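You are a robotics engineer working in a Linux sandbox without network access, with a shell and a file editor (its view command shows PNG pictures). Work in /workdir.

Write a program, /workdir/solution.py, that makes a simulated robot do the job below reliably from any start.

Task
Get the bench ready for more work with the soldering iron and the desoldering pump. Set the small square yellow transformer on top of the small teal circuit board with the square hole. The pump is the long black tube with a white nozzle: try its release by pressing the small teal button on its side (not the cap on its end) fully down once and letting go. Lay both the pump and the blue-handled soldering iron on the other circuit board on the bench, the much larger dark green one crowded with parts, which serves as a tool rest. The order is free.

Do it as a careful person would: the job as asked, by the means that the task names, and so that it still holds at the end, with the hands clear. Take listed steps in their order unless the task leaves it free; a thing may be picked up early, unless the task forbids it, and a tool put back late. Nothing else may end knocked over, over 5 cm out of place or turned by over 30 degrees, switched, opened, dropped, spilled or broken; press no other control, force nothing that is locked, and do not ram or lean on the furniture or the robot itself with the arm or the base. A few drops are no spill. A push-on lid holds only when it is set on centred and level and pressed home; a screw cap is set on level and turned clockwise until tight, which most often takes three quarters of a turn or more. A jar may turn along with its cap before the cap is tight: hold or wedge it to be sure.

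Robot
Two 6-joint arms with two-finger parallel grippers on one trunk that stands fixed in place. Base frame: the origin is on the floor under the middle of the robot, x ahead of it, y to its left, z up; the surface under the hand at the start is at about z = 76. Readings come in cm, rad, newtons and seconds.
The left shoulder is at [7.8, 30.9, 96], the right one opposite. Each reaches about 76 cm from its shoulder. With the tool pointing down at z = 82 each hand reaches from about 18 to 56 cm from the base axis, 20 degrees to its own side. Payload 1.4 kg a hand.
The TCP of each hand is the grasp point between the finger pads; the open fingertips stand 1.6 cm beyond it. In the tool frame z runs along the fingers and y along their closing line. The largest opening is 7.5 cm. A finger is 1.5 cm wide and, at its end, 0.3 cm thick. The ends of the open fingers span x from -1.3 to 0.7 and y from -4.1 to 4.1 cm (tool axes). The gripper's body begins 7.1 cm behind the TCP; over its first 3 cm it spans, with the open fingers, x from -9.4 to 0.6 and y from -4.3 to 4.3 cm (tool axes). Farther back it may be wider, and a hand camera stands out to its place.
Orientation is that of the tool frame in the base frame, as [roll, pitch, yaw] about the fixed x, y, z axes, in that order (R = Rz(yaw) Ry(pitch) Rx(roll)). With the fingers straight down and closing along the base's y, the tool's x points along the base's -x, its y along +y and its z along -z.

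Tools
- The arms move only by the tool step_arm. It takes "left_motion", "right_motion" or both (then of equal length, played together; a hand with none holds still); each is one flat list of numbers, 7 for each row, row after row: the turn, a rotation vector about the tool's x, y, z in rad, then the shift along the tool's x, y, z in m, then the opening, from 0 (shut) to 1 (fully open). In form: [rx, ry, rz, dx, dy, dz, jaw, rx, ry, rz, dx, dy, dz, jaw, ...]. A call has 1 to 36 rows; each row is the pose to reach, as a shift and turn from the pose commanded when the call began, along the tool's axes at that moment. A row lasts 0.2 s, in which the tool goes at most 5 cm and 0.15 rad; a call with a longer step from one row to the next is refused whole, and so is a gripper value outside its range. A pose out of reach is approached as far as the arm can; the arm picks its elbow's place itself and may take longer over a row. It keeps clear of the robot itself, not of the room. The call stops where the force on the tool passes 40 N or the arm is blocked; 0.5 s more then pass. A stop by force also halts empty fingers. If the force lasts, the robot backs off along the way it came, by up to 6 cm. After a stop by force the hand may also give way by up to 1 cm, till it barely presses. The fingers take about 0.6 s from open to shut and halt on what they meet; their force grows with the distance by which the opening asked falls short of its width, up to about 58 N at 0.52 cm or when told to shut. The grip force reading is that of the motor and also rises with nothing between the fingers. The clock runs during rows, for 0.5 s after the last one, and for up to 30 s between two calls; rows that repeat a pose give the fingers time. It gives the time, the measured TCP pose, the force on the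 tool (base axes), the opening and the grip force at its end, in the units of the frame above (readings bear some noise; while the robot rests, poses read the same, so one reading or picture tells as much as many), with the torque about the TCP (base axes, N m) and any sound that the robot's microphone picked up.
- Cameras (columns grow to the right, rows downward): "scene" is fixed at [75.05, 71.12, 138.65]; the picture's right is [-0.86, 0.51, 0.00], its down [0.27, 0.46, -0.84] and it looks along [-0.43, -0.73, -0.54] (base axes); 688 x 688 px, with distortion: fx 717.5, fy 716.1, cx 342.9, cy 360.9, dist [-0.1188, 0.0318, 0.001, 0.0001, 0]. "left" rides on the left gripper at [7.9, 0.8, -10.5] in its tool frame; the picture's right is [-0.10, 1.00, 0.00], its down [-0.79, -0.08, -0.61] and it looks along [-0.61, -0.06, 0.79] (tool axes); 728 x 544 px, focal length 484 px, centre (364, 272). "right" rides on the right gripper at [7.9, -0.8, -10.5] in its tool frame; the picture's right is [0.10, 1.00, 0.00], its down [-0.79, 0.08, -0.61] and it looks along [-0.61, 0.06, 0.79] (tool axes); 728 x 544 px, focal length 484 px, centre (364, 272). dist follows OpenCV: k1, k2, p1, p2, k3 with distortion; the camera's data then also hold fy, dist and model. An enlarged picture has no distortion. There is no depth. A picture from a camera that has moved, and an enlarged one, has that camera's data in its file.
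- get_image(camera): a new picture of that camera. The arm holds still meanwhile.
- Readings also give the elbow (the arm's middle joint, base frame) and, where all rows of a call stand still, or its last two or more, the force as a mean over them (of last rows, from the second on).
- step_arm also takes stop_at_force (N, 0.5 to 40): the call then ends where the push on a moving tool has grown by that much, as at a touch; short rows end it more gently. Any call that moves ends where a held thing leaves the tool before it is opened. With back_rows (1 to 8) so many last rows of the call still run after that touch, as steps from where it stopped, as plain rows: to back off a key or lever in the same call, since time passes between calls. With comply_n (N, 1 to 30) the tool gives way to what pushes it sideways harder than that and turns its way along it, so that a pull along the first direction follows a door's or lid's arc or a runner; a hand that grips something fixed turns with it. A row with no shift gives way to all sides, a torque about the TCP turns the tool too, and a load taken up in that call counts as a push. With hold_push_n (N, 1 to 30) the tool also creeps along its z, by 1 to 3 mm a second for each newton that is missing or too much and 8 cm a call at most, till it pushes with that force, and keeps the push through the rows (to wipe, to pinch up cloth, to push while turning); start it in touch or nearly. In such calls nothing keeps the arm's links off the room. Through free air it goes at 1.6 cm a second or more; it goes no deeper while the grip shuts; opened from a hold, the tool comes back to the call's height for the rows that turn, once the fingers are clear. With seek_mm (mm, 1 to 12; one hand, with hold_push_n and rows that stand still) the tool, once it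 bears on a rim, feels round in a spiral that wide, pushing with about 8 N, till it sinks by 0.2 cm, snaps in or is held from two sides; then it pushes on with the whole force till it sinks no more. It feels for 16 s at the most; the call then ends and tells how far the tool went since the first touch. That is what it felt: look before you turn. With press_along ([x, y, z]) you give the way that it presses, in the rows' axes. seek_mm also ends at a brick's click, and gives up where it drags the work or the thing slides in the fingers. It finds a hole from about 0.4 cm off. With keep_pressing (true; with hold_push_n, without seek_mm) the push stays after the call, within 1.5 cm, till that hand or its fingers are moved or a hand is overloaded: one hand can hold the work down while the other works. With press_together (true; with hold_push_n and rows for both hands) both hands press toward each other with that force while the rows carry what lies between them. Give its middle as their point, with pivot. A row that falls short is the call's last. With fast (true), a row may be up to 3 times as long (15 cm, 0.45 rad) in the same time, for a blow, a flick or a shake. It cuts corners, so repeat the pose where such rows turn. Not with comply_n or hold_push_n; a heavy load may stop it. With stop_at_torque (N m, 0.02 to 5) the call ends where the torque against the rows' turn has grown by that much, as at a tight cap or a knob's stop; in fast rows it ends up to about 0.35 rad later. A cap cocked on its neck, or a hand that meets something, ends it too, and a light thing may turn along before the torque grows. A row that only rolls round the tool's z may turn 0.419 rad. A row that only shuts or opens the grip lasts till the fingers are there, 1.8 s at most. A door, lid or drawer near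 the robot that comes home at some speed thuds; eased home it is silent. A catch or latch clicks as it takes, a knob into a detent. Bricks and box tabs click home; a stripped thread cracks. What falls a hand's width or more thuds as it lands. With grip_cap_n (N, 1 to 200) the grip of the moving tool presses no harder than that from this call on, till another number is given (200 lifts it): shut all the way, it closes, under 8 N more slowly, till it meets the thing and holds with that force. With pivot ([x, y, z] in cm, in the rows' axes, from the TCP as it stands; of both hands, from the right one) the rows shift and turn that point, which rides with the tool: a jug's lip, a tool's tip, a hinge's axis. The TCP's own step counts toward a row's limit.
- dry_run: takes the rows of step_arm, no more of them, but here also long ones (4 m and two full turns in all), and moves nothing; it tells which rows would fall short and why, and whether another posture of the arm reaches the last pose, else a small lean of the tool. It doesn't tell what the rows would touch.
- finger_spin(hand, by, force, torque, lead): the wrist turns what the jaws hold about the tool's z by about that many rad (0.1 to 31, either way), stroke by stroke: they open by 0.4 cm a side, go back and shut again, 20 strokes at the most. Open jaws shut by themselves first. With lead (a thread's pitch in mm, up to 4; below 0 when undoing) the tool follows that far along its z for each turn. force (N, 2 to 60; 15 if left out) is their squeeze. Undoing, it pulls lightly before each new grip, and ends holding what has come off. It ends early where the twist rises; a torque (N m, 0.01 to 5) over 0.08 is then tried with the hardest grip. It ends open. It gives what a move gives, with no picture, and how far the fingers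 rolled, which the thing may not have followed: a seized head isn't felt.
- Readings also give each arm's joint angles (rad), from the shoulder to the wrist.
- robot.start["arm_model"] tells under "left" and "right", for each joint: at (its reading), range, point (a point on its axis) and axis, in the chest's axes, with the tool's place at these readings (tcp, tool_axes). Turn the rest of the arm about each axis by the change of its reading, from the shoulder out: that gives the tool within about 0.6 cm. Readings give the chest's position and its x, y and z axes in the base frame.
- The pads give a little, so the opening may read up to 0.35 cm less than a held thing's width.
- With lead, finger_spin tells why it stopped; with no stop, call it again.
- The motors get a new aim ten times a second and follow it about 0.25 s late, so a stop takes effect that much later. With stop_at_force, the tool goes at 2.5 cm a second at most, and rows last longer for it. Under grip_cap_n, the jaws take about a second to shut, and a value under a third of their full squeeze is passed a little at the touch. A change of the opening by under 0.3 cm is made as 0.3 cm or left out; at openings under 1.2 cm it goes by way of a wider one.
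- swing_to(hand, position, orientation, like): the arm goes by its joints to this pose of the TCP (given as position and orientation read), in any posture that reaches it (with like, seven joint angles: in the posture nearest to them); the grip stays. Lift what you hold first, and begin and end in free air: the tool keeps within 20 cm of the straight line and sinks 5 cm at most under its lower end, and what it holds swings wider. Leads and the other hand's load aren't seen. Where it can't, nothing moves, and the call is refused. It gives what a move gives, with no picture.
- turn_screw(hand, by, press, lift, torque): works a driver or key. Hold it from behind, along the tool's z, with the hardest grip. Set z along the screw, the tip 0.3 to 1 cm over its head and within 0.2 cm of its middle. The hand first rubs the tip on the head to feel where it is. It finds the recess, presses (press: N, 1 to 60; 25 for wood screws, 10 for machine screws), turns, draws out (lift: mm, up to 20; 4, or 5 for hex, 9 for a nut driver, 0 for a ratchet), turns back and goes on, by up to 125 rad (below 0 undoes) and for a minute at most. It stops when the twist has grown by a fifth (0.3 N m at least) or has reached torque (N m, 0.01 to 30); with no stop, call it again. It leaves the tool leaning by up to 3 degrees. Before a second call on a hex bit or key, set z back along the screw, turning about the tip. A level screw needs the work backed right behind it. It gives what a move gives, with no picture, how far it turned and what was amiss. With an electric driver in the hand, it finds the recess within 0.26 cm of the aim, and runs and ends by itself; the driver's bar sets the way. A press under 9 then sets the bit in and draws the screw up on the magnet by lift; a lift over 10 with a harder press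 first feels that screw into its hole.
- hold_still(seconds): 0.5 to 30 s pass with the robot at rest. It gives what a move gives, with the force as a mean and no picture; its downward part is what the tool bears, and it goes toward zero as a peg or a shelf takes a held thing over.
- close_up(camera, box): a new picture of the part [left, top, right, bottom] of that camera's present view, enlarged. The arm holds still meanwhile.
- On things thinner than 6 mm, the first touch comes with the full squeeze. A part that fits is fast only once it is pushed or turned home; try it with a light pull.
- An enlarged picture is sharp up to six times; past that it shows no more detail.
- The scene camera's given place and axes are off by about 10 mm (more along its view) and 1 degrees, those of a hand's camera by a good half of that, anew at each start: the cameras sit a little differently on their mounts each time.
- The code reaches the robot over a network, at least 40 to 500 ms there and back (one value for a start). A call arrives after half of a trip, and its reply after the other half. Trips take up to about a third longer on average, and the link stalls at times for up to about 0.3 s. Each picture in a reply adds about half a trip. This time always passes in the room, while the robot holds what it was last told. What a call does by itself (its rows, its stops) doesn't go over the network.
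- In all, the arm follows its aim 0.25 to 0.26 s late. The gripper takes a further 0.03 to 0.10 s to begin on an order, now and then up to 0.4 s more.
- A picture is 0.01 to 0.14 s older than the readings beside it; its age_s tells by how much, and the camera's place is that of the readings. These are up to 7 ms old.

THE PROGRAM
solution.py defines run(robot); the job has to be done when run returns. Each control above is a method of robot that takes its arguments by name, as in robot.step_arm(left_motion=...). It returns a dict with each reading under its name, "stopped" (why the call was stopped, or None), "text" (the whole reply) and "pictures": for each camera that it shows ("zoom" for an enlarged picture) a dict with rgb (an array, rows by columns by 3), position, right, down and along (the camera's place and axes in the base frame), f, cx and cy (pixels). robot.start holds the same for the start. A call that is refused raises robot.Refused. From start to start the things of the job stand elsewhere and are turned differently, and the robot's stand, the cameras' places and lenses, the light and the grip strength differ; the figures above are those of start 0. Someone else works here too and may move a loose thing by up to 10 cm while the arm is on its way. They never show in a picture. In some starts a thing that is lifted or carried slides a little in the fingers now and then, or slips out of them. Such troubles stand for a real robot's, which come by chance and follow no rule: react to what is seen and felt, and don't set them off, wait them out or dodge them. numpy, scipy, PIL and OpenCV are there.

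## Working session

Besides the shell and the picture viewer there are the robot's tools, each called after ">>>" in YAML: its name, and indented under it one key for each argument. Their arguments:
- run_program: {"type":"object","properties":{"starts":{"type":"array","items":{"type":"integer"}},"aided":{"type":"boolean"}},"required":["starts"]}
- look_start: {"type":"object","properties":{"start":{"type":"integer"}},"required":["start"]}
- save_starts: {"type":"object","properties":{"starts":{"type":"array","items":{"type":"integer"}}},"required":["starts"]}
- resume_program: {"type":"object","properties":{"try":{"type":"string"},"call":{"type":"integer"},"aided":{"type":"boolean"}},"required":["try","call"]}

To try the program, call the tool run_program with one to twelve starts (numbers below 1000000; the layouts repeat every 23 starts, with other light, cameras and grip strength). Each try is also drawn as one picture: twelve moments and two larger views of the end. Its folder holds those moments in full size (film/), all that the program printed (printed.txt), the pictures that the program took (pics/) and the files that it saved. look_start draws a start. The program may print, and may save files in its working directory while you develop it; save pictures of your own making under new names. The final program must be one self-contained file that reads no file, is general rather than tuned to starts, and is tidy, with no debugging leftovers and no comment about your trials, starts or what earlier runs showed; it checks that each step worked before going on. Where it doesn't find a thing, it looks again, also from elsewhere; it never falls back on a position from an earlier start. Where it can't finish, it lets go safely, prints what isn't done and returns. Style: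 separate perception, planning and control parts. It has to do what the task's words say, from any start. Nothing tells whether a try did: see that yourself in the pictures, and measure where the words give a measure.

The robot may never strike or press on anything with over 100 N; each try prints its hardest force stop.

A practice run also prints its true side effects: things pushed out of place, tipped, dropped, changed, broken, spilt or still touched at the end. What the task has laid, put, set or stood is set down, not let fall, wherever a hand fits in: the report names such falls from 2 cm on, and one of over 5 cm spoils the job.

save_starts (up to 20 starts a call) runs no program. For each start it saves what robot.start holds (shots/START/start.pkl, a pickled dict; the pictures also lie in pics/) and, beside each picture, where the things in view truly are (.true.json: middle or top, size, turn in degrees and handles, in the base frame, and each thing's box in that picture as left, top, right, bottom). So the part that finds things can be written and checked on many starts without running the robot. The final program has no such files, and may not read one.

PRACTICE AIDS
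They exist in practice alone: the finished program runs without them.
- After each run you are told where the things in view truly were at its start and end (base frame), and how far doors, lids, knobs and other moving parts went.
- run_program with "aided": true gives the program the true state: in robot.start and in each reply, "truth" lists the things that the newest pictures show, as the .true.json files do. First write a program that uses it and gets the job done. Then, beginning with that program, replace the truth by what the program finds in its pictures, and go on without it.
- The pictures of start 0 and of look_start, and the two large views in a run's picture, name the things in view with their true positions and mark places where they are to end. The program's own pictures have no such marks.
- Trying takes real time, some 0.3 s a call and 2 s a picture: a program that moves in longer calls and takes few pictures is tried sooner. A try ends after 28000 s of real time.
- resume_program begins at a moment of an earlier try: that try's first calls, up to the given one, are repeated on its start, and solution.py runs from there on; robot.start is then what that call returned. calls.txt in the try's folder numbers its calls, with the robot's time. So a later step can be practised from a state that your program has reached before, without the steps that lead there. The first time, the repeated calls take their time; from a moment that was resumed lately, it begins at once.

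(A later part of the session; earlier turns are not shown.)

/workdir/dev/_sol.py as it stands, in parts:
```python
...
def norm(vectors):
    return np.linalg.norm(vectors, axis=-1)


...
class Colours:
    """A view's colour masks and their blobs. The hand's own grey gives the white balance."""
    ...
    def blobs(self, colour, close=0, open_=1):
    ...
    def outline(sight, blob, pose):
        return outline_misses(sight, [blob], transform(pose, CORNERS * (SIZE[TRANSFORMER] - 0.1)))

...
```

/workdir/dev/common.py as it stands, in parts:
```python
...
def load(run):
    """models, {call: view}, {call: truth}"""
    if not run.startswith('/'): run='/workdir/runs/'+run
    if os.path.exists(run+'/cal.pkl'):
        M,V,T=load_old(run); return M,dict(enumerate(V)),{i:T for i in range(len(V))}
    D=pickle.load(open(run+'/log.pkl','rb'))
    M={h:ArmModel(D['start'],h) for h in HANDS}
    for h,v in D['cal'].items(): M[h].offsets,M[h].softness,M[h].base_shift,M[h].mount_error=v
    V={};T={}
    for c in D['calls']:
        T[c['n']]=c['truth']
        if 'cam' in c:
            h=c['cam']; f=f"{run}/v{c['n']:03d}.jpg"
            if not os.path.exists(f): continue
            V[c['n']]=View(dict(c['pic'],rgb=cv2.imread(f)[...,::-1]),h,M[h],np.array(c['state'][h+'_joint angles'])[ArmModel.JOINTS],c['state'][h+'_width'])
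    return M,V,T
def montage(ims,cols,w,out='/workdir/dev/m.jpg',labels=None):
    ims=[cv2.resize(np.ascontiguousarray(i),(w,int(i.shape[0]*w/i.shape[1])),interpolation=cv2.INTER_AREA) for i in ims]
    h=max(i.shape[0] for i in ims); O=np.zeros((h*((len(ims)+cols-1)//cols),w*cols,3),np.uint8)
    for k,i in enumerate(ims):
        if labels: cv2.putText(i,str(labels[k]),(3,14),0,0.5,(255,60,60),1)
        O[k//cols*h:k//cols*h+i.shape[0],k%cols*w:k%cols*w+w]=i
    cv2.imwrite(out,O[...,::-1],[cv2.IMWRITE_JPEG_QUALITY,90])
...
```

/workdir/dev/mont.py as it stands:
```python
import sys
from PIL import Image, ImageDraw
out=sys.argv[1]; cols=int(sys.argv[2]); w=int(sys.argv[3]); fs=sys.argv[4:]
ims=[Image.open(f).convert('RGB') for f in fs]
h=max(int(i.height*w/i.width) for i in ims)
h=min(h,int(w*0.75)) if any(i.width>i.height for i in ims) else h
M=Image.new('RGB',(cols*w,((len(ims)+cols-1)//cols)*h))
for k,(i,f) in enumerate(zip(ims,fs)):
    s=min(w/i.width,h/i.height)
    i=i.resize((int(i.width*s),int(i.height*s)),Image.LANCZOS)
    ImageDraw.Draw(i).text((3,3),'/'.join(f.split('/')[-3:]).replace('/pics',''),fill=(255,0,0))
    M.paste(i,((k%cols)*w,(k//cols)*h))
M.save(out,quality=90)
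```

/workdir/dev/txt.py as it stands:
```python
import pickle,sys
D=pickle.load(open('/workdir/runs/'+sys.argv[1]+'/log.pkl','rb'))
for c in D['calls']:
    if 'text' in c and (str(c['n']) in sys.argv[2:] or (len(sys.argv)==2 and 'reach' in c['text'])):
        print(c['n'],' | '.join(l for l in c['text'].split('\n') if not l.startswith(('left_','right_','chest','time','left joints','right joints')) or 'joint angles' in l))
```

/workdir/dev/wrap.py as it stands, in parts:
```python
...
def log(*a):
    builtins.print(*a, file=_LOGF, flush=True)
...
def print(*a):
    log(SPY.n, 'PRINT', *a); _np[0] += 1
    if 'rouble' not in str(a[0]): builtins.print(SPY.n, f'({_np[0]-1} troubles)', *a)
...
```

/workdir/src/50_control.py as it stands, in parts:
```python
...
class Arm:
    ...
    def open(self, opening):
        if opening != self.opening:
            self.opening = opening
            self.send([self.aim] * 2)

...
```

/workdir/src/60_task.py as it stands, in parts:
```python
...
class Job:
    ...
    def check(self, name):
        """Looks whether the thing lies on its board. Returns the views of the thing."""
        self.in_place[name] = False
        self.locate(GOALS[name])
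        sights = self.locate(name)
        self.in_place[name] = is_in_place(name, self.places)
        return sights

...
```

```bash
cd /workdir && cat > dev/tr.sh <<'EOF'
#!/bin/bash
# tr.sh run from to [raw]
python3 - "$@" <<'PY'
import sys,re
run,a,b=sys.argv[1],int(sys.argv[2]),int(sys.argv[3]); raw=len(sys.argv)>4; n=0
for l in open(f'/workdir/runs/{run}/log.txt'):
    m=re.match(r'\s*\[?(\d+)',l)
    if m: n=int(m.group(1))
    if a<=n<=b and 'miss' not in l and 'is_in_place' not in l and (raw or (not l.startswith('   [') and 'settle' not in l)):
        l=re.sub(r"desoldering |soldering |'true', |; the commanded.*| \d+\.\ds$",'',l.rstrip()); print(re.sub(r' +',' ',l)[:150])
PY
EOF
chmod +x dev/tr.sh; dev/tr.sh 010_start5 172 245 | grep -v plan_set; dev/tr.sh 010_start5 205 232 raw; python dev/txt.py 010_start5 | cut -c1-500 | head -3; echo; dev/tr.sh 010_start0 158 205
```

```text
174 note pump True (36.40,-27.23,78.55|y88 e4 r119) [0.61] ([37.7, -26.4, 78.0], 88.0)
182 note teal board True (29.60,3.80,76.85|y-102 e0 r0) [0.7] ([31.0, 4.3, 76.9], -102.0)
188 note transformer True (35.32,14.92,76.75|y32 e0 r0) [0.75] ([36.4, 15.4, 76.6], -148.0)
188 plan_grasp transformer [right G(0.0,0,15,0)] 
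192 track_thing transformer None [0.15] ([36.4, 15.4, 76.6], -148.0)
192 note transformer False (35.32,14.92,76.75|y32 e0 r0) [0.27] ([36.4, 15.4, 76.6], -148.0)
192 PRINT Trouble: the transformer is no longer where it was seen
199 note teal board True (29.60,3.80,76.85|y-102 e0 r0) [0.68] ([31.0, 4.3, 76.9], -102.0)
205 note transformer True (35.29,14.88,76.75|y34 e0 r0) [0.79] ([36.4, 15.4, 76.6], -148.0)
205 plan_grasp transformer [right G(0.0,0,15,0)] 
209 track_thing transformer (35.57,15.06,76.75|y32 e0 r0) [0.6] ([36.4, 15.4, 76.6], -148.0)
216 track_thing transformer (35.64,14.92,76.75|y32 e0 r0) [0.75] ([36.4, 15.4, 76.6], -148.0)
225 agrees_with False [0.75] 
227 PRINT Trouble: the right arm stopped: out of reach
230 PRINT Trouble: the right arm stopped: out of reach
242 note teal board True (29.60,3.80,76.85|y-102 e0 r0) [0.68] ([31.0, 4.3, 76.9], -102.0)
 [205] picture left
205 note transformer True (35.29,14.88,76.75|y34 e0 r0) [0.79] ([36.4, 15.4, 76.6], -148.0)
205 plan_grasp transformer [right G(0.0,0,15,0)] 
 [206] t382 l rows10 jaw7.5 [26.44 34.58 96.55] F [ 0.3 0.7 -1.5] w 7.49 0.1
 [207] t386 r rows19 jaw7.5 [34.36 15.65 87.26] F [ -7. -11.2 -2.8] w 7.45 0.1
 [208] t388 r rows5 jaw7.5 [34.43 15.79 83.22] F [3.8 7.1 1.1] w 7.45 0.0
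 [209] picture right
209 track_thing transformer (35.57,15.06,76.75|y32 e0 r0) [0.6] ([36.4, 15.4, 76.6], -148.0)
 [210] t390 r rows2 jaw4.9 [34.41 15.85 83.28] F [2.8 5.2 0.4] w 4.79 0.0
 [211] t393 r rows9 jaw4.9 [35.56 16.65 78.76] F [-4.3 -8.5 0.3] w 4.79 0.1
 [212] t394 r rows2 jaw4.9 [35.52 17.03 78.62] F [ 1.1 0.4 -0.2] w 4.79 0.0
 [213] t395 r rows2 jaw4.9 [35.62 17. 78.63] F [5.2 6.8 0.8] w 4.79 0.1
 [214] t396 r rows2 jaw4.9 [35.48 16.99 78.64] F [5.3 7.2 0.2] w 4.79 0.2
 [215] t397 r rows2 jaw4.9 [35.51 16.78 78.88] F [-3.9 -6.5 0.9] w 4.79 0.0
215 settle 0.15 [0.6] 
 [216] picture right
216 track_thing transformer (35.64,14.92,76.75|y32 e0 r0) [0.75] ([36.4, 15.4, 76.6], -148.0)
 [217] t398 r rows2 jaw3.6 [35.43 16.7 78.91] F [-3.4 -4. -0.3] w 3.61 0.0
 [218] t399 r rows2 jaw3.6 [35.56 16.7 78.62] F [-0.3 0.6 0.8] w 3.61 0.7
 [219] t400 r rows2 jaw3.6 [35.47 16.76 78.65] F [ 3.7 6.7 -0.7] w 3.61 0.1
 [220] t401 r rows2 jaw3.6 [35.58 16.69 78.61] F [1. 2.6 0.3] w 3.61 0.0
 [221] t402 r rows2 jaw3.6 [35.3 16.47 78.72] F [-1.8 -3.6 0. ] w 3.61 0.2
221 settle 0.26 [0.75] 
 [222] t405 r rows6 jaw0.0 {'grip_cap_n': 20} [35.27 16.49 78.73] F [-0.1 -1.1 0.2] w 2.85 18.8
 [223] t407 r rows7 jaw0.0 [35.56 16.65 83.72] F [-1.8 -1.2 -0.8] w 2.85 18.8
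223 plan_set_down transformer [0.00 (27.79,2.11,79.62|y-117 e-15 r180)] 
 [224] t410 r rows11 jaw0.0 [28.38 4.18 82.53] F [ 2.2 4.2 -2. ] w 2.85 18.7
 [225] picture right
225 agrees_with False [0.75] 
 [226] t412 r rows7 jaw0.0 [19.71 6.65 82.48] F [2.5 3.1 0.1] w 2.85 19.1 OOR
227 PRINT Trouble: the right arm stopped: out of reach
 [228] t413 r rows2 jaw0.0 [19.67 6.71 82.61] F [ 1. 3.8 -1.7] w 2.85 19.1
 [229] t414 r rows2 jaw0.0 [19.64 6.72 82.5 ] F [ 0.3 -2.5 -1.1] w 2.85 18.4 OOR
230 PRINT Trouble: the right arm stopped: out of reach
 [231] t415 r rows2 jaw3.8 [19.68 6.71 82.52] F [ 1.4 1.6 -0.1] w 3.72 0.1
 [232] t416 r rows4 jaw3.8 [19.55 6.42 83.8 ] F [-0.1 0.1 -2.6] w 3.72 0.1
226 left_joint angles: [-0.171, -0.077, 0.0, 1.955, 1.262, 1.567, -0.251] | right_joint angles: [1.203, 0.468, 0.0, 1.881, 0.468, 1.573, 0.099] | right hand out of reach, approached as far as the arm can: row 6 (row 6: the arm would meet the robot's body; short by 0.3 cm and 0.0 rad)
229 left_joint angles: [-0.171, -0.077, 0.0, 1.955, 1.262, 1.567, -0.251] | right_joint angles: [1.203, 0.463, 0.0, 1.888, 0.456, 1.569, 0.103] | right hand out of reach, approached as far as the arm can: row 1 (row 1: the arm would meet the robot's body; short by 0.7 cm and 0.0 rad)

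165 note transformer True (38.80,20.95,76.76|y172 e-0 r0) [0.79] ([38.5, 20.9, 76.6], 172.0)
165 plan_grasp transformer [left G(0.0,180,0,0)] 
168 track_thing transformer None [0.12] ([38.5, 20.9, 76.6], 172.0)
168 note transformer False (38.80,20.95,76.76|y172 e-0 r0) [0.15] ([38.5, 20.9, 76.6], 172.0)
168 PRINT Trouble: the transformer is no longer where it was seen
175 note teal board True (34.00,-4.20,76.85|y90 e0 r0) [0.74] ([33.4, -4.3, 76.9], 88.0)
182 note transformer True (38.79,20.95,76.76|y171 e-0 r0) [0.79] ([38.5, 20.9, 76.6], 172.0)
182 plan_grasp transformer [left G(0.0,180,0,0)] 
185 track_thing transformer None [0.0] ([38.5, 20.9, 76.6], 172.0)
185 note transformer False (38.79,20.95,76.76|y171 e-0 r0) [0.0] ([38.5, 20.9, 76.6], 172.0)
185 PRINT Trouble: the transformer is no longer where it was seen
192 note teal board True (34.00,-4.20,76.85|y90 e0 r0) [0.75] ([33.4, -4.3, 76.9], 88.0)
199 note transformer True (38.83,20.95,76.76|y172 e-0 r0) [0.82] ([38.5, 20.9, 76.6], 172.0)
199 plan_grasp transformer [left G(0.0,180,0,0)] 
202 track_thing transformer None [0.13] ([38.5, 20.9, 76.6], 172.0)
202 note transformer False (38.83,20.95,76.76|y172 e-0 r0) [0.13] ([38.5, 20.9, 76.6], 172.0)
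202 PRINT Trouble: the transformer is no longer where it was seen
```

```bash
cd /workdir/dev && cat > e8.py <<'EOF'
from common import *
ims=[];lab=[]
for a in sys.argv[2:]:
    run,ns=a.split(':'); M,V,T=load(run)
    for n in map(int,ns.split(',')):
        s=Colours(V[n]); im=V[n].rgb.copy()
        if sys.argv[1]=='t':
          for bl,c in ((s.blobs("yellow", close=1, open_=5),(255,0,0)),(s.blobs("deep yellow", close=3, open_=5),(0,0,255))):
            for b in bl: cv2.polylines(im,[b.outline.astype(np.int32)],True,c,1)
        ims.append(im); lab.append(f'{run} {n}')
montage(ims,3 if len(ims)!=4 and len(ims)<10 else 4,480 if len(ims)!=4 and len(ims)<10 else 370,labels=lab)
EOF
sed -i 's/            if not os.path.exists(f): continue/            if not os.path.exists(f) or c["n"]>900: continue/' common.py
./tr.sh 010_start7 285 450 | grep -v 'plan_set\|green\|iron\|pump'; python e8.py t 010_start0:168,185 010_start5:192,209,216,225 010_start7:298,325
```

```text
288 note transformer True (43.71,29.28,76.75|y158 e0 r-0) [0.71] ([43.2, 30.2, 76.6], -20.0)
288 plan_grasp transformer [left G(0.0,180,0,0)] 
291 track_thing transformer (43.65,29.19,76.75|y158 e0 r-0) [0.24] ([43.2, 30.2, 76.6], -20.0)
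298 track_thing transformer None [0.19] ([43.2, 30.2, 76.6], -20.0)
298 note transformer True (43.79,29.10,76.75|y160 e0 r-0) [0.52] ([43.2, 30.2, 76.6], -20.0)
298 PRINT Trouble: the transformer is no longer where it was seen
310 note teal board True (34.80,6.20,76.85|y-116 e0 r0) [0.68] ([35.1, 6.9, 76.8], -115.0)
316 note transformer True (43.70,29.32,76.75|y157 e0 r-0) [0.72] ([43.2, 30.2, 76.6], -20.0)
316 plan_grasp transformer [left G(0.0,180,0,0)] 
319 track_thing transformer (43.66,29.16,76.75|y157 e0 r-0) [0.34] ([43.2, 30.2, 76.6], -20.0)
325 track_thing transformer None [-0.32] ([43.2, 30.2, 76.6], -20.0)
325 note transformer False (43.66,29.16,76.75|y157 e0 r-0) [-0.17] ([43.2, 30.2, 76.6], -20.0)
325 PRINT Trouble: the transformer is no longer where it was seen
337 note teal board True (34.80,6.20,76.85|y-116 e0 r0) [0.67] ([35.1, 6.9, 76.8], -115.0)
343 note transformer True (43.70,29.31,76.75|y157 e0 r-0) [0.7] ([43.2, 30.2, 76.6], -20.0)
343 plan_grasp transformer [left G(0.0,180,0,0)] 
346 track_thing transformer (43.73,29.30,76.75|y157 e0 r-0) [0.7] ([43.2, 30.2, 76.6], -20.0)
353 track_thing transformer (43.75,29.16,76.75|y158 e0 r-0) [0.37] ([43.2, 30.2, 76.6], -20.0)
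361 PRINT Trouble: the left arm stopped: stopped in row 7 (left hand): the held thing left the tool
373 note teal board True (34.80,6.20,76.85|y-116 e0 r0) [0.68] ([35.1, 6.9, 76.8], -115.0)
379 note transformer True (43.62,29.25,76.75|y168 e0 r-0) [0.73] ([43.1, 30.2, 76.6], -10.0)
411 note teal board True (34.80,6.20,76.85|y-116 e0 r0) [0.67] ([35.1, 6.9, 76.8], -115.0)
417 note transformer True (43.60,29.28,76.75|y169 e0 r-0) [0.78] ([43.1, 30.2, 76.6], -10.0)
417 plan_grasp transformer [left G(0.0,180,0,0)] 
420 track_thing transformer (43.55,29.08,76.75|y169 e0 r-0) [0.21] ([43.1, 30.2, 76.6], -10.0)
423 track_thing transformer (43.68,29.08,76.74|y169 e0 r-0) [0.23] ([43.1, 30.2, 76.6], -10.0)
430 agrees_with False [0.23] 
436 note teal board True (34.80,6.20,76.85|y-116 e0 r0) [0.58] ([35.1, 6.9, 76.8], -115.0)
438 agrees_with False [0.58] 
444 PRINT Trouble: the left arm stopped: stopped in row 9 (left hand): the held thing left the tool
```

View /workdir/dev/m.jpg

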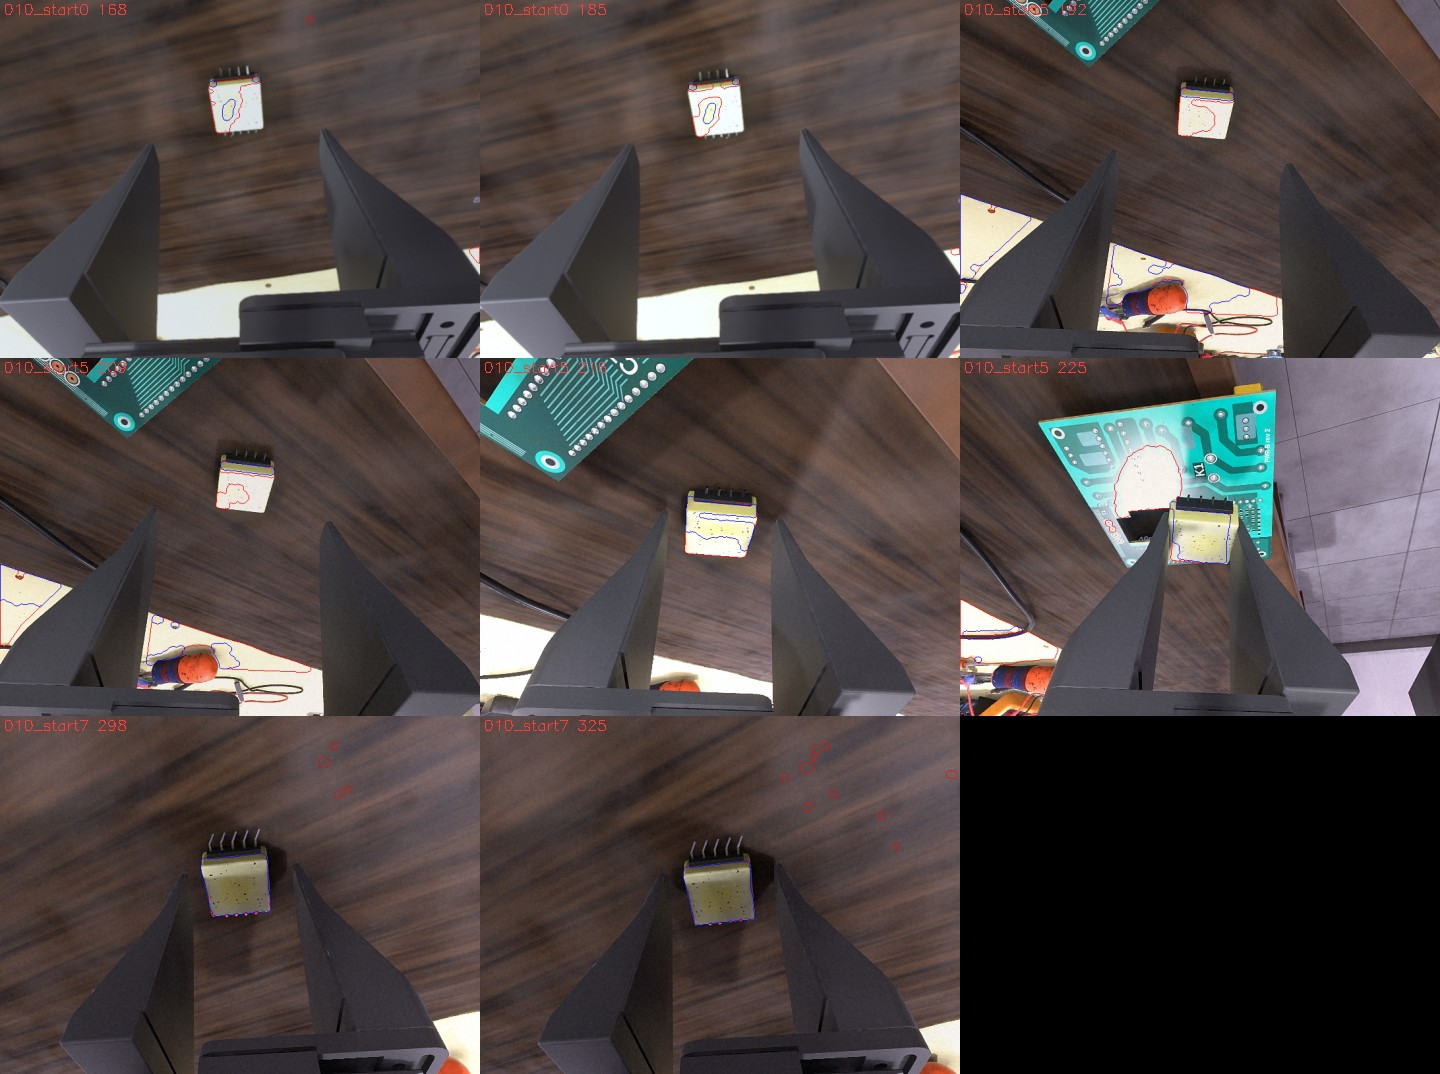

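```bash
cd /workdir/dev && cat > moves.py <<'EOF'
import pickle,sys,glob,numpy as np
for pat in sys.argv[1:]:
  for run in sorted(glob.glob(f'/workdir/runs/{pat}*')):
    C=pickle.load(open(run+'/log.pkl','rb'))['calls']
    last={};st=None
    for c in C[:900]:
        for k,t in c['truth'].items():
            if 'moves' in t or 'cord' in k or k in('soldering iron','desoldering pump','small transformer'): continue
            if k in last and (np.linalg.norm(np.subtract(t['centre'],last[k]['centre']))>0.8 or abs((t['yaw']-last[k]['yaw']+180)%360-180)>4):
                print(run.split('/')[-1],c['n'],k,last[k]['centre'],t['centre'],last[k]['yaw'],t['yaw'])
            last[k]=t
EOF
python moves.py 010 009; for a in "010_start7 112 125" "010_start7 357 361" "010_start4 176 179" "010_start10 154 157" "010_start11 134 137" "009_start2 114 117"; do echo $a; ./tr.sh $a raw | grep -v plan_set; done
```

```text
010_start7 112 125
 [112] t243 r rows19 jaw7.5 [36.55 15.19 87.71] F [ -6.9 -14.3 -1.7] w 7.49 0.0
 [113] t245 r rows5 jaw7.5 [37.17 15.47 84.8 ] F [-1.1 1.3 1.6] w 7.49 0.2
 [114] picture right
114 track_thing pump (45.02,15.09,77.16|y-167 e1 r-121) [0.95] ([44.7, 16.2, 77.1], -165.0)
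 [115] t248 r rows2 jaw4.2 [37.2 15.44 84.79] F [-0.2 1.2 1.4] w 4.18 0.0
 [116] t250 r rows10 jaw4.2 [38.74 15.94 79.76] F [-1.5 -1.7 2.2] w 4.19 0.1
 [117] t252 r rows2 jaw4.2 [38.87 16.11 79.66] F [-5.3 -6.5 6.3] w 4.19 0.5
 [118] t253 r rows2 jaw4.2 [38.87 15.97 79.64] F [-6.3 -6.9 5. ] w 4.18 0.1
 [119] t254 r rows2 jaw4.2 [39.03 15.98 79.59] F [-1.5 1.6 8.1] w 4.18 0.2
 [120] t255 r rows2 jaw4.2 [39.03 16.44 79.43] F [-3.8 -4.6 7.3] w 4.18 0.0
120 settle 0.89 [0.95] 
 [121] picture right
121 track_thing pump (44.91,15.09,77.16|y-172 e1 r-16) [0.95] ([44.9, 16.2, 77.2], -170.0)
 [122] t257 r rows2 jaw2.9 [39.06 16.47 78.64] F [-4.2 -7.5 0. ] w 3.53 0.5 stopped in row 1 (right hand): the force on the tool passed its limit at 4
 [123] swing_to 257.7 None
123 PRINT Trouble: the right arm stopped: stopped in row 1 (right hand): the force on the tool passed its limit at 40 N (the readings are from after t
 [124] t259 r rows2 jaw4.4 [39.08 16.39 78.72] F [2.2 5.5 0.8] w 4.41 0.0
 [125] t261 r rows5 jaw4.4 [38.41 16.17 79.18] F [ 5.2 6.1 -2. ] w 4.43 0.0
010_start7 357 361
 [357] t666 l rows2 jaw3.6 [42.74 30.38 77.92] F [ 4.8 0.4 -2.7] w 3.64 0.1
 [358] t667 l rows2 jaw3.6 [42.76 30.32 78.01] F [ 2.5 0.7 -3.1] w 3.64 0.1
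358 settle 0.15 [0.37] 
 [359] t669 l rows6 jaw0.0 {'grip_cap_n': 20} [42.83 30.2 78.16] F [1.3 0.2 0.4] w 2.84 16.0
 [360] t672 l rows7 jaw0.0 [43.2 30.35 82.27] F [ 1.9 0.5 -0.5] w 1.06 0.0 stopped in row 7 (left hand): the held thing left the tool
 [361] swing_to 672.7 None
361 PRINT Trouble: the left arm stopped: stopped in row 7 (left hand): the held thing left the tool
010_start4 176 179
 [176] t315 r rows2 jaw2.9 [45.68 -0.78 78.73] F [-5.9 -2.8 0.5] w 2.94 0.2
176 settle 0.11 [0.29] 
 [177] t318 r rows6 jaw0.0 {'grip_cap_n': 40} [45.68 -0.79 78.73] F [-6.6 -3. 0.4] w 2.05 35.1
 [178] t320 r rows6 jaw0.0 [45.44 -0.8 82.34] F [-2.4 -2.3 0.7] w 0.0 45.6 stopped in row 6 (right hand): the held thing left the tool
 [179] swing_to 320.8 None
179 PRINT Trouble: the right arm stopped: stopped in row 6 (right hand): the held thing left the tool
010_start10 154 157
 [154] t353 r rows2 jaw2.9 [ 64.92 -15.75 77.59] F [-0.6 0.4 -2. ] w 3.02 0.0
154 settle 0.11 [0.18] 
 [155] t356 r rows6 jaw0.0 {'grip_cap_n': 40} [ 64.99 -15.73 77.71] F [-1.6 -1. -0.2] w 2.1 35.4
 [156] t359 r rows7 jaw0.0 [ 64.5 -15.96 81.97] F [-9.6 -2. 0.4] w 0.0 10.4 stopped in row 7 (right hand): the held thing left the tool
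 [157] swing_to 360.2 None
157 PRINT Trouble: the right arm stopped: stopped in row 7 (right hand): the held thing left the tool
010_start11 134 137
 [134] t274 r rows2 jaw2.5 [52.93 -7.97 78.36] F [-0.1 0.7 -2.1] w 2.56 0.0
134 settle 0.09 [0.75] 
 [135] t276 r rows6 jaw0.0 {'grip_cap_n': 35} [52.94 -7.95 78.52] F [ 5.5 2.5 -1.5] w 1.75 29.7
 [136] t279 r rows7 jaw0.0 [52.51 -8.18 81.84] F [ 3.8 2.3 -0.1] w 0.0 3.4 stopped in row 7 (right hand): the held thing left the tool
 [137] swing_to 279.8 None
137 PRINT Trouble: the right arm stopped: stopped in row 7 (right hand): the held thing left the tool
009_start2 114 117
 [114] t216 l rows6 jaw0.0 {'grip_cap_n': 40} [45.25 13.71 78.03] F [ 3.6 -1.2 -0.2] w 2.05 34.1
 [115] t218 l rows7 jaw0.0 [44.99 13.92 81.85] F [ 0. 0.7 -2.1] w 2.05 34.5
115 plan_meeting [1.64 (49.32,0.74,81.96|y179 e0 r-116) G(-2.9,0,0,90)] 
 [116] t221 l rows25 jaw0.0 [41.86 12.05 82.03] F [ 0.6 0. -0.1] w 0.0 43.4 stopped in row 8 (left hand): the held thing left the tool
 [117] swing_to 221.7 None
117 PRINT Trouble: the left arm stopped: stopped in row 8 (left hand): the held thing left the toolTraceback (most recent call last):
  File "/workdir/dev/moves.py", line 9, in <module>
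    if k in last and (np.linalg.norm(np.subtract(t['centre'],last[k]['centre']))>0.8 or abs((t['yaw']-last[k]['yaw']+180)%360-180)>4):
                                                                                             ~^^^^^^^
KeyError: 'yaw'
```

```bash
cd /workdir/dev && sed -i "s/t\['yaw'\]/t.get('yaw',0)/g; s/last\[k\]\['yaw'\]/last[k].get('yaw',0)/g" moves.py && python moves.py 010 009; cat > trk.py <<'EOF'
import pickle,sys,numpy as np
C=pickle.load(open(f'/workdir/runs/{sys.argv[1]}/log.pkl','rb'))['calls']; last={}
for c in C[:int(sys.argv[2]) if len(sys.argv)>2 else 900]:
    for k in ('soldering iron','desoldering pump','small transformer'):
        t=c['truth'].get(k)
        if t:
            r=0
            if 'pump' in k and 'pump release button' in c['truth']:
                z=-np.array(c['truth']['pump release button']['axis']); y=np.radians(t['yaw']); r=round(np.degrees(np.arctan2(z[0]*np.sin(y)-z[1]*np.cos(y),z[2])))
            if k not in last or np.linalg.norm(np.subtract(t['centre'],last[k][0]))>0.6 or abs(r-last[k][1])>15:
                print(c['n'],k.split()[1][:4],t['centre'],t['yaw'],r if 'pump' in k else '',end=' ; '); last[k]=(t['centre'],r)
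print()
EOF
for s in 7 10 11 1 4 0 5; do echo "== $s"; python trk.py 010_start$s 420; done
```

```text
010_start1 750 wide green scrap board [42.0, -22.1, 76.8] [41.1, -21.8, 76.8] 96.0 108.0
010_start11 229 wide green scrap board [42.0, -26.5, 76.8] [42.6, -31.3, 76.8] 69.0 71.0
010_start11 235 wide green scrap board [42.6, -31.3, 76.8] [43.5, -31.4, 76.8] 71.0 73.0
010_start4 62 steel parts dish [77.0, -23.0, 77.0] [72.4, -21.8, 77.0] -90.0 -31.0
010_start7 120 power circuit board [36.2, 7.8, 76.9] [36.4, 8.4, 78.7] -103.0 -102.0
010_start7 122 power circuit board [36.4, 8.4, 78.7] [36.0, 8.3, 76.9] -102.0 -107.0
010_start7 284 board capacitor [36.5, 11.5, 76.8] [36.6, 10.6, 76.9] -102.0 -115.0
== 7
3 iron [57.4, 1.7, 77.1] 0.0  ; 3 pump [44.0, 19.0, 77.1] -166.0 30 ; 3 tran [43.2, 30.2, 76.6] -20.0  ; 66 iron [57.0, 1.3, 80.7] 0.0  ; 66 pump [44.1, 18.5, 77.1] -166.0 5 ; 67 iron [45.1, -28.2, 80.9] 11.0  ; 67 pump [44.7, 16.2, 77.1] -165.0 -120 ; 69 iron [45.2, -28.2, 78.9] 11.0  ; 70 iron [44.9, -28.2, 78.3] 11.0  ; 75 iron [45.7, -27.8, 77.9] 8.0  ; 156 pump [44.7, 15.8, 80.9] -171.0 -119 ; 157 pump [40.0, 0.7, 81.3] -133.0 -158 ; 177 pump [40.2, 0.0, 80.5] -135.0 -119 ; 179 pump [40.1, -0.1, 79.6] -135.0 -119 ; 181 pump [40.1, -0.2, 78.8] -135.0 -119 ; 183 pump [40.1, 0.0, 78.0] -135.0 -119 ; 185 pump [40.2, -0.1, 77.3] -135.0 -119 ; 187 pump [40.6, 0.4, 77.1] -135.0 -119 ; 226 pump [40.5, 0.3, 81.1] -135.0 -119 ; 227 pump [45.1, 1.0, 83.8] -179.0 161 ; 248 pump [43.8, -22.9, 81.5] -169.0 -120 ; 250 pump [43.8, -22.9, 79.4] -169.0 -120 ; 252 pump [43.6, -23.0, 78.5] -169.0 -120 ; 258 pump [44.0, -22.5, 78.1] -169.0 -93 ; 
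== 10
3 iron [57.3, -8.2, 77.1] 0.0  ; 3 pump [54.9, 8.9, 77.1] -101.0 43 ; 3 tran [40.3, 11.5, 76.6] 159.0  ; 65 iron [57.1, -8.6, 80.9] 0.0  ; 66 iron [46.1, -36.6, 81.0] 57.0  ; 66 pump [60.7, -16.9, 77.1] 20.0 -25 ; 68 iron [46.1, -36.6, 78.8] 57.0  ; 74 iron [46.5, -36.5, 78.0] 44.0  ; 156 pump [62.3, -24.5, 77.1] 15.0 20 ; 158 pump [61.6, -21.9, 77.1] 16.0 -121 ; 207 tran [40.6, 11.3, 81.0] 159.0  ; 208 tran [35.0, -7.3, 81.5] 126.0  ; 210 tran [41.1, -0.8, 81.0] 126.0  ; 212 tran [29.0, 0.5, 81.1] 126.0  ; 214 tran [26.8, -11.5, 81.1] 126.0  ; 216 tran [34.8, -7.7, 81.4] 126.0  ; 218 tran [40.9, -1.3, 81.0] 126.0  ; 220 tran [29.0, 0.2, 81.0] 126.0  ; 222 tran [26.7, -11.8, 80.8] 126.0  ; 224 tran [34.9, -7.4, 80.9] 128.0  ; 226 tran [40.8, -0.7, 80.5] 128.0  ; 228 tran [28.8, 0.3, 80.7] 128.0  ; 230 tran [26.9, -11.7, 80.8] 128.0  ; 232 tran [34.8, -7.5, 80.2] 128.0  ; 234 tran [35.2, -7.7, 79.8] 128.0  ; 237 tran [35.6, -8.2, 80.0] 128.0  ; 238 tran [36.1, -8.9, 78.2] 135.0  ; 
== 11
3 iron [52.4, -8.3, 77.1] 0.0  ; 3 pump [46.6, 12.6, 77.1] -63.0 44 ; 3 tran [29.5, 12.7, 76.6] 96.0  ; 135 iron [52.2, -9.0, 77.3] -5.0  ; 201 pump [46.6, 12.7, 80.5] -62.0 44 ; 202 iron [52.0, -9.9, 77.1] -4.0  ; 202 pump [46.5, 0.2, 81.4] 0.0 -19 ; 229 iron [47.4, -15.4, 77.2] 57.0  ; 229 pump [39.2, -25.5, 81.1] 68.0 -78 ; 231 iron [44.7, -20.2, 77.4] 35.0  ; 231 pump [30.6, -23.9, 81.2] 68.0 -78 ; 233 iron [42.6, -22.7, 77.4] 59.0  ; 233 pump [35.4, -35.0, 81.3] 69.0 -78 ; 235 iron [43.1, -20.9, 77.6] 81.0  ; 235 pump [46.5, -30.6, 81.4] 68.0 -77 ; 237 pump [39.5, -30.7, 81.1] 70.0 -78 ; 239 pump [39.6, -30.7, 79.4] 70.0 -78 ; 244 pump [39.1, -30.7, 78.6] 71.0 -109 ; 245 pump [38.4, -30.5, 78.2] 72.0 -141 ; 290 tran [29.2, 12.7, 80.3] 96.0  ; 291 tran [33.1, -2.3, 80.6] 43.0  ;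 294 tran [33.1, -2.1, 79.7] 43.0  ; 296 tran [33.1, -2.1, 79.0] 43.0  ; 302 tran [33.1, -2.0, 78.3] 43.0  ; 349 iron [42.8, -21.1, 80.5] 76.0  ; 350 iron [45.8, -32.4, 80.5] -108.0  ; 352 iron [46.0, -32.3, 78.8] -108.0  ; 357 iron [46.5, -32.2, 78.1] -110.0  ; 
== 1
3 iron [59.1, -0.8, 77.1] -170.0  ; 3 pump [47.4, 22.4, 77.1] -124.0 30 ; 3 tran [29.2, 13.1, 76.6] 93.0  ; 65 iron [58.6, -1.2, 80.2] -169.0  ; 66 iron [44.4, -22.7, 81.6] -84.0  ; 68 iron [44.5, -22.7, 79.5] -84.0  ; 70 iron [44.5, -22.7, 78.6] -84.0  ; 75 iron [45.0, -22.6, 78.1] -86.0  ; 114 pump [47.1, 22.5, 81.3] -124.0 29 ; 115 pump [49.6, -1.3, 81.4] -1.0 -26 ; 148 pump [49.6, -1.3, 80.7] 0.0 -26 ; 150 pump [49.9, -1.4, 79.8] 0.0 -26 ; 152 pump [49.5, -1.3, 79.0] 0.0 -26 ; 158 pump [49.5, -4.4, 77.1] 3.0 121 ; 228 pump [49.1, -4.9, 80.6] 3.0 119 ; 229 pump [38.5, -23.3, 81.5] 96.0 119 ; 231 pump [38.5, -23.3, 79.4] 95.0 119 ; 233 pump [38.3, -23.3, 78.6] 95.0 120 ; 292 tran [29.1, 12.9, 80.6] 91.0  ; 293 tran [37.3, 0.5, 80.5] 38.0  ; 295 tran [30.8, 6.6, 80.7] 39.0  ; 297 tran [29.7, -5.5, 80.8] 39.0  ; 299 tran [41.7, -7.4, 81.1] 39.0  ; 301 tran [37.4, 0.6, 80.8] 38.0  ; 303 tran [30.6, 6.5, 80.6] 39.0  ; 305 tran [29.7, -5.6, 80.7] 39.0  ; 307 tran [41.7, -7.3, 81.1] 39.0  ; 309 tran [37.3, 0.5, 80.9] 39.0  ; 311 tran [30.6, 6.6, 80.8] 39.0  ; 313 tran [29.5, -5.6, 80.8] 39.0  ; 315 tran [41.6, -7.4, 81.1] 39.0  ; 317 tran [37.5, 0.5, 80.1] 38.0  ; 318 tran [37.4, 0.4, 79.5] 38.0  ; 320 tran [37.5, 0.4, 78.7] 38.0  ; 
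== 4
3 iron [65.5, -7.7, 77.1] 173.0  ; 3 pump [53.3, 12.2, 77.1] -90.0 29 ; 3 tran [44.9, 11.6, 76.6] 78.0  ; 61 iron [65.0, -8.1, 80.0] 174.0  ; 62 iron [44.2, -27.8, 80.9] -134.0  ; 64 iron [44.2, -27.7, 78.8] -135.0  ; 69 iron [44.6, -27.6, 78.1] -136.0  ; 114 pump [52.8, 12.4, 80.7] -90.0 29 ; 115 pump [45.0, 0.2, 80.6] 0.0 -31 ; 143 pump [44.8, 0.2, 79.5] 0.0 -30 ; 145 pump [45.0, 0.2, 78.7] 0.0 -30 ; 150 pump [44.9, -1.0, 78.2] 0.0 27 ; 178 pump [45.4, 7.8, 77.1] 4.0 -121 ; 219 pump [45.0, 7.7, 80.6] 5.0 -120 ; 220 pump [40.7, -23.7, 81.0] 47.0 -125 ; 222 pump [40.6, -23.8, 78.7] 47.0 -125 ; 227 pump [40.8, -24.1, 78.1] 46.0 -93 ; 268 tran [44.6, 11.7, 80.5] 78.0  ; 269 tran [35.8, -1.8, 80.6] 138.0  ; 271 tran [35.7, -1.8, 79.7] 138.0  ; 272 tran [35.8, -1.9, 79.1] 138.0  ; 274 tran [35.7, -1.9, 78.4] 138.0  ; 
== 0
3 iron [54.3, -11.9, 77.1] 2.0  ; 3 pump [43.8, 3.2, 77.1] -89.0 29 ; 3 tran [38.5, 20.9, 76.6] 172.0  ; 63 iron [54.1, -12.0, 81.2] 2.0  ; 63 pump [44.5, 3.2, 77.1] -92.0 -26 ; 64 iron [44.3, -36.6, 81.2] -93.0  ; 64 pump [46.4, 3.1, 77.1] -89.0 -121 ; 66 iron [44.6, -36.7, 79.2] -93.0  ; 68 iron [44.7, -36.7, 78.4] -94.0  ; 112 pump [46.1, 2.9, 80.9] -89.0 -120 ; 113 pump [44.6, -0.2, 83.8] 179.0 161 ; 127 pump [38.4, -36.2, 81.2] 84.0 -120 ; 129 pump [38.5, -36.2, 78.8] 84.0 -120 ; 135 pump [38.3, -36.4, 78.1] 81.0 -140 ; 293 tran [30.9, 14.8, 76.6] 163.0  ; 405 tran [30.9, 14.7, 80.8] 163.0  ; 406 tran [34.6, -3.2, 80.8] -135.0  ; 409 tran [34.6, -3.3, 80.2] -135.0  ; 411 tran [34.5, -3.4, 79.3] -135.0  ; 413 tran [34.6, -3.3, 78.5] -135.0  ; 
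== 5
3 iron [52.0, -7.4, 77.1] 3.0  ; 3 pump [47.1, 18.4, 77.1] -91.0 45 ; 3 tran [36.4, 15.4, 76.6] -148.0  ; 65 iron [51.6, -7.7, 81.0] 3.0  ; 66 iron [42.4, -26.2, 81.4] -91.0  ; 66 pump [48.0, 18.4, 77.1] -91.0 -5 ; 68 iron [42.6, -26.2, 79.4] -91.0  ; 69 iron [42.4, -26.3, 78.8] -91.0  ; 116 pump [48.1, 18.4, 81.2] -91.0 -17 ; 117 pump [46.1, 1.0, 80.8] 1.0 -56 ; 133 pump [41.4, 1.0, 83.8] 61.0 -10 ; 150 pump [37.4, -26.2, 81.4] 88.0 61 ; 152 pump [37.5, -26.2, 79.2] 88.0 61 ; 153 pump [37.4, -26.2, 78.6] 88.0 61 ; 158 pump [37.9, -26.4, 78.1] 87.0 103 ; 223 tran [36.6, 15.6, 81.5] -146.0  ; 224 tran [29.4, 3.6, 80.6] -115.0  ; 226 tran [21.2, 5.8, 80.4] -115.0  ; 231 tran [21.1, 5.9, 5.2] -115.0  ; 
```

```bash
cd /workdir && ls runs/010_start10/film | head -3; python dev/mont.py dev/m.jpg 4 370 $(ls runs/010_start10/film/* | head -4) $(ls runs/010_start7/film/* | head -4) $(ls runs/010_start11/film/* | sed -n '1p;4,6p')
```

```text
00_0s.png
01_43s.png
02_110s.png
```

View /workdir/dev/m.jpg

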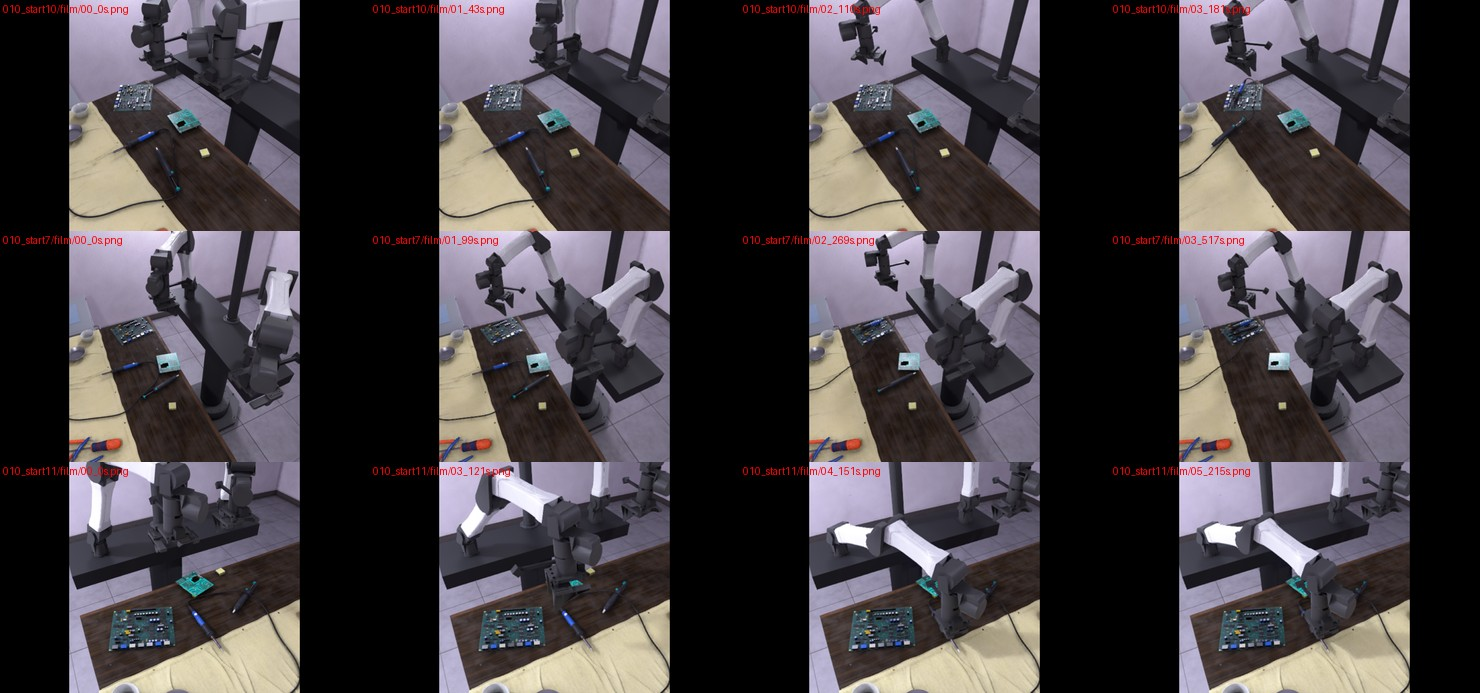

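```bash
cd /workdir/dev && cat > top.py <<'EOF'
from common import *
def top(s,sc=5.5,x0=22,x1=105,y0=-45,y1=45):
    st=pickle.load(open(f'/workdir/shots/{s}/start.pkl','rb')); out=None
    X,Y=np.meshgrid(np.arange(x1,x0,-1/sc),np.arange(y1,y0,-1/sc),indexing='ij')
    for cam in ('left','right','scene'):
        p=st['pictures'][cam]
        P=np.stack([X,Y,0*X+76.4],-1)-p['position']; L=P@np.array([p['right'],p['down'],p['along']]).T
        u,v=L[...,0]/L[...,2],L[...,1]/L[...,2]; r2=u*u+v*v; d=p.get('dist') or [0]*5; k=1+d[0]*r2+d[1]*r2*r2
        mx=(u*k*p['f']+p['cx']).astype(np.float32); my=(v*k*p.get('fy',p['f'])+p['cy']).astype(np.float32); mx[(L[...,2]<1)|(r2>1.2)]=-9
        im=cv2.remap(np.ascontiguousarray(p['rgb']),mx,my,cv2.INTER_LINEAR)
        out=im if cam=='scene' else out
    return (255*(out/255.)**0.6).astype(np.uint8)
S=list(map(int,sys.argv[1:]))
montage([top(s) for s in S],4,400,labels=S)
EOF
python top.py 0 3 5 7 10 11 13 15 16 21 14 19; python - <<'EOF'
import json,glob
for f in glob.glob('/workdir/shots/10/pics/*scene*.true.json'):
    for t in json.load(open(f))['things']:
        if 'cord' in t['name']: print(t)
EOF
```

```text
{'name': 'soldering iron cord', 'centre': [67.3, 6.1, 76.7], 'corners': [[95.7, -6.0, 81.5], [84.6, 7.6, 76.3], [56.3, 17.5, 76.2], [44.3, -7.7, 76.4]], 'top_z': 81.5, 'box': [-34, 381, 329, 655]}Traceback (most recent call last):
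  File "/workdir/dev/top.py", line 14, in <module>
    montage([top(s) for s in S],4,400,labels=S)
             ~~~^^^
  File "/workdir/dev/top.py", line 8, in top
    u,v=L[...,0]/L[...,2],L[...,1]/L[...,2]; r2=u*u+v*v; d=p.get('dist') or [0]*5; k=1+d[0]*r2+d[1]*r2*r2
                                                           ^^^^^^^^^^^^^^^^^^^^^^
ValueError: The truth value of an array with more than one element is ambiguous. Use a.any() or a.all()
```

View /workdir/dev/m.jpg

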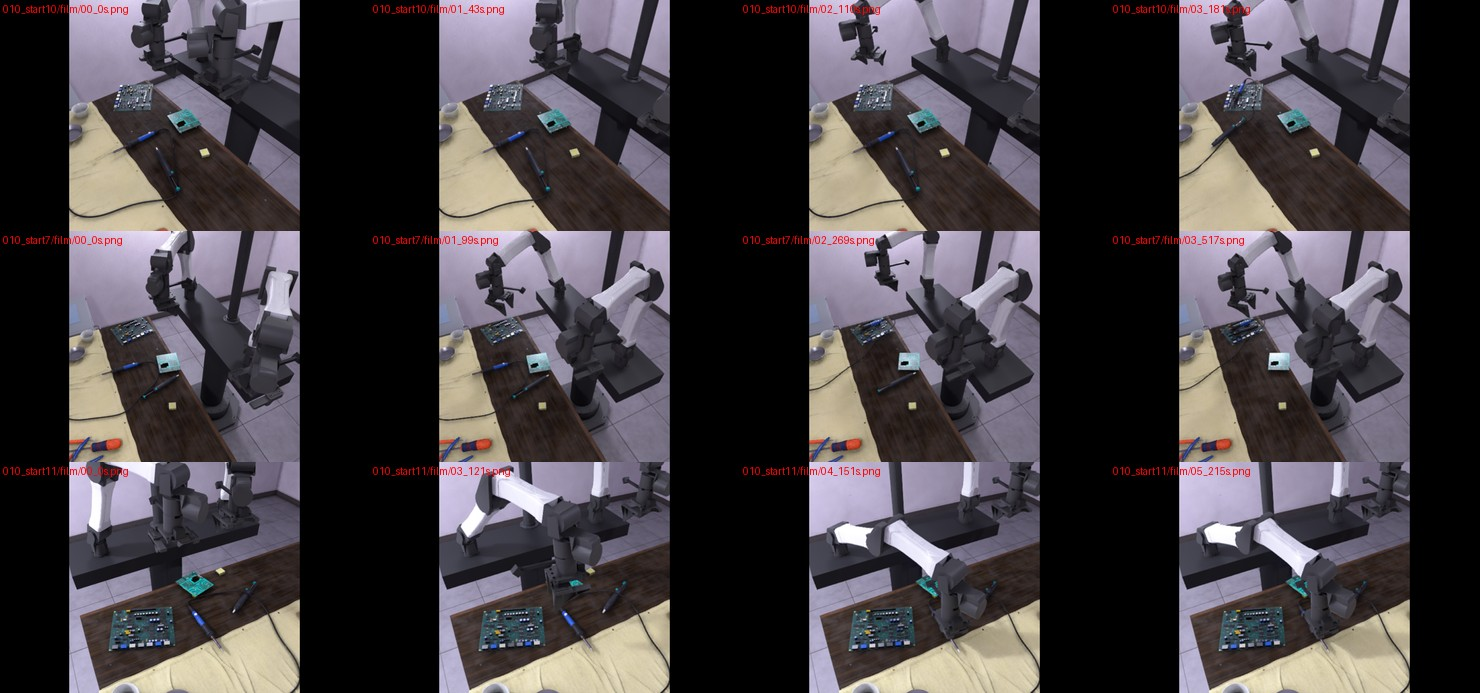

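```bash
cd /workdir/dev && sed -i "s/d=p.get('dist') or \[0\]\*5/d=p.get('dist',[0]*5)/; s/sc=5.5,x0=22,x1=105,y0=-45,y1=45/sc=6,x0=27,x1=92,y0=-42,y1=38/" top.py && python top.py 0 3 5 7 10 11 13 15 16 21 14 19 4 8 18 22
```

```text
(no output)
```

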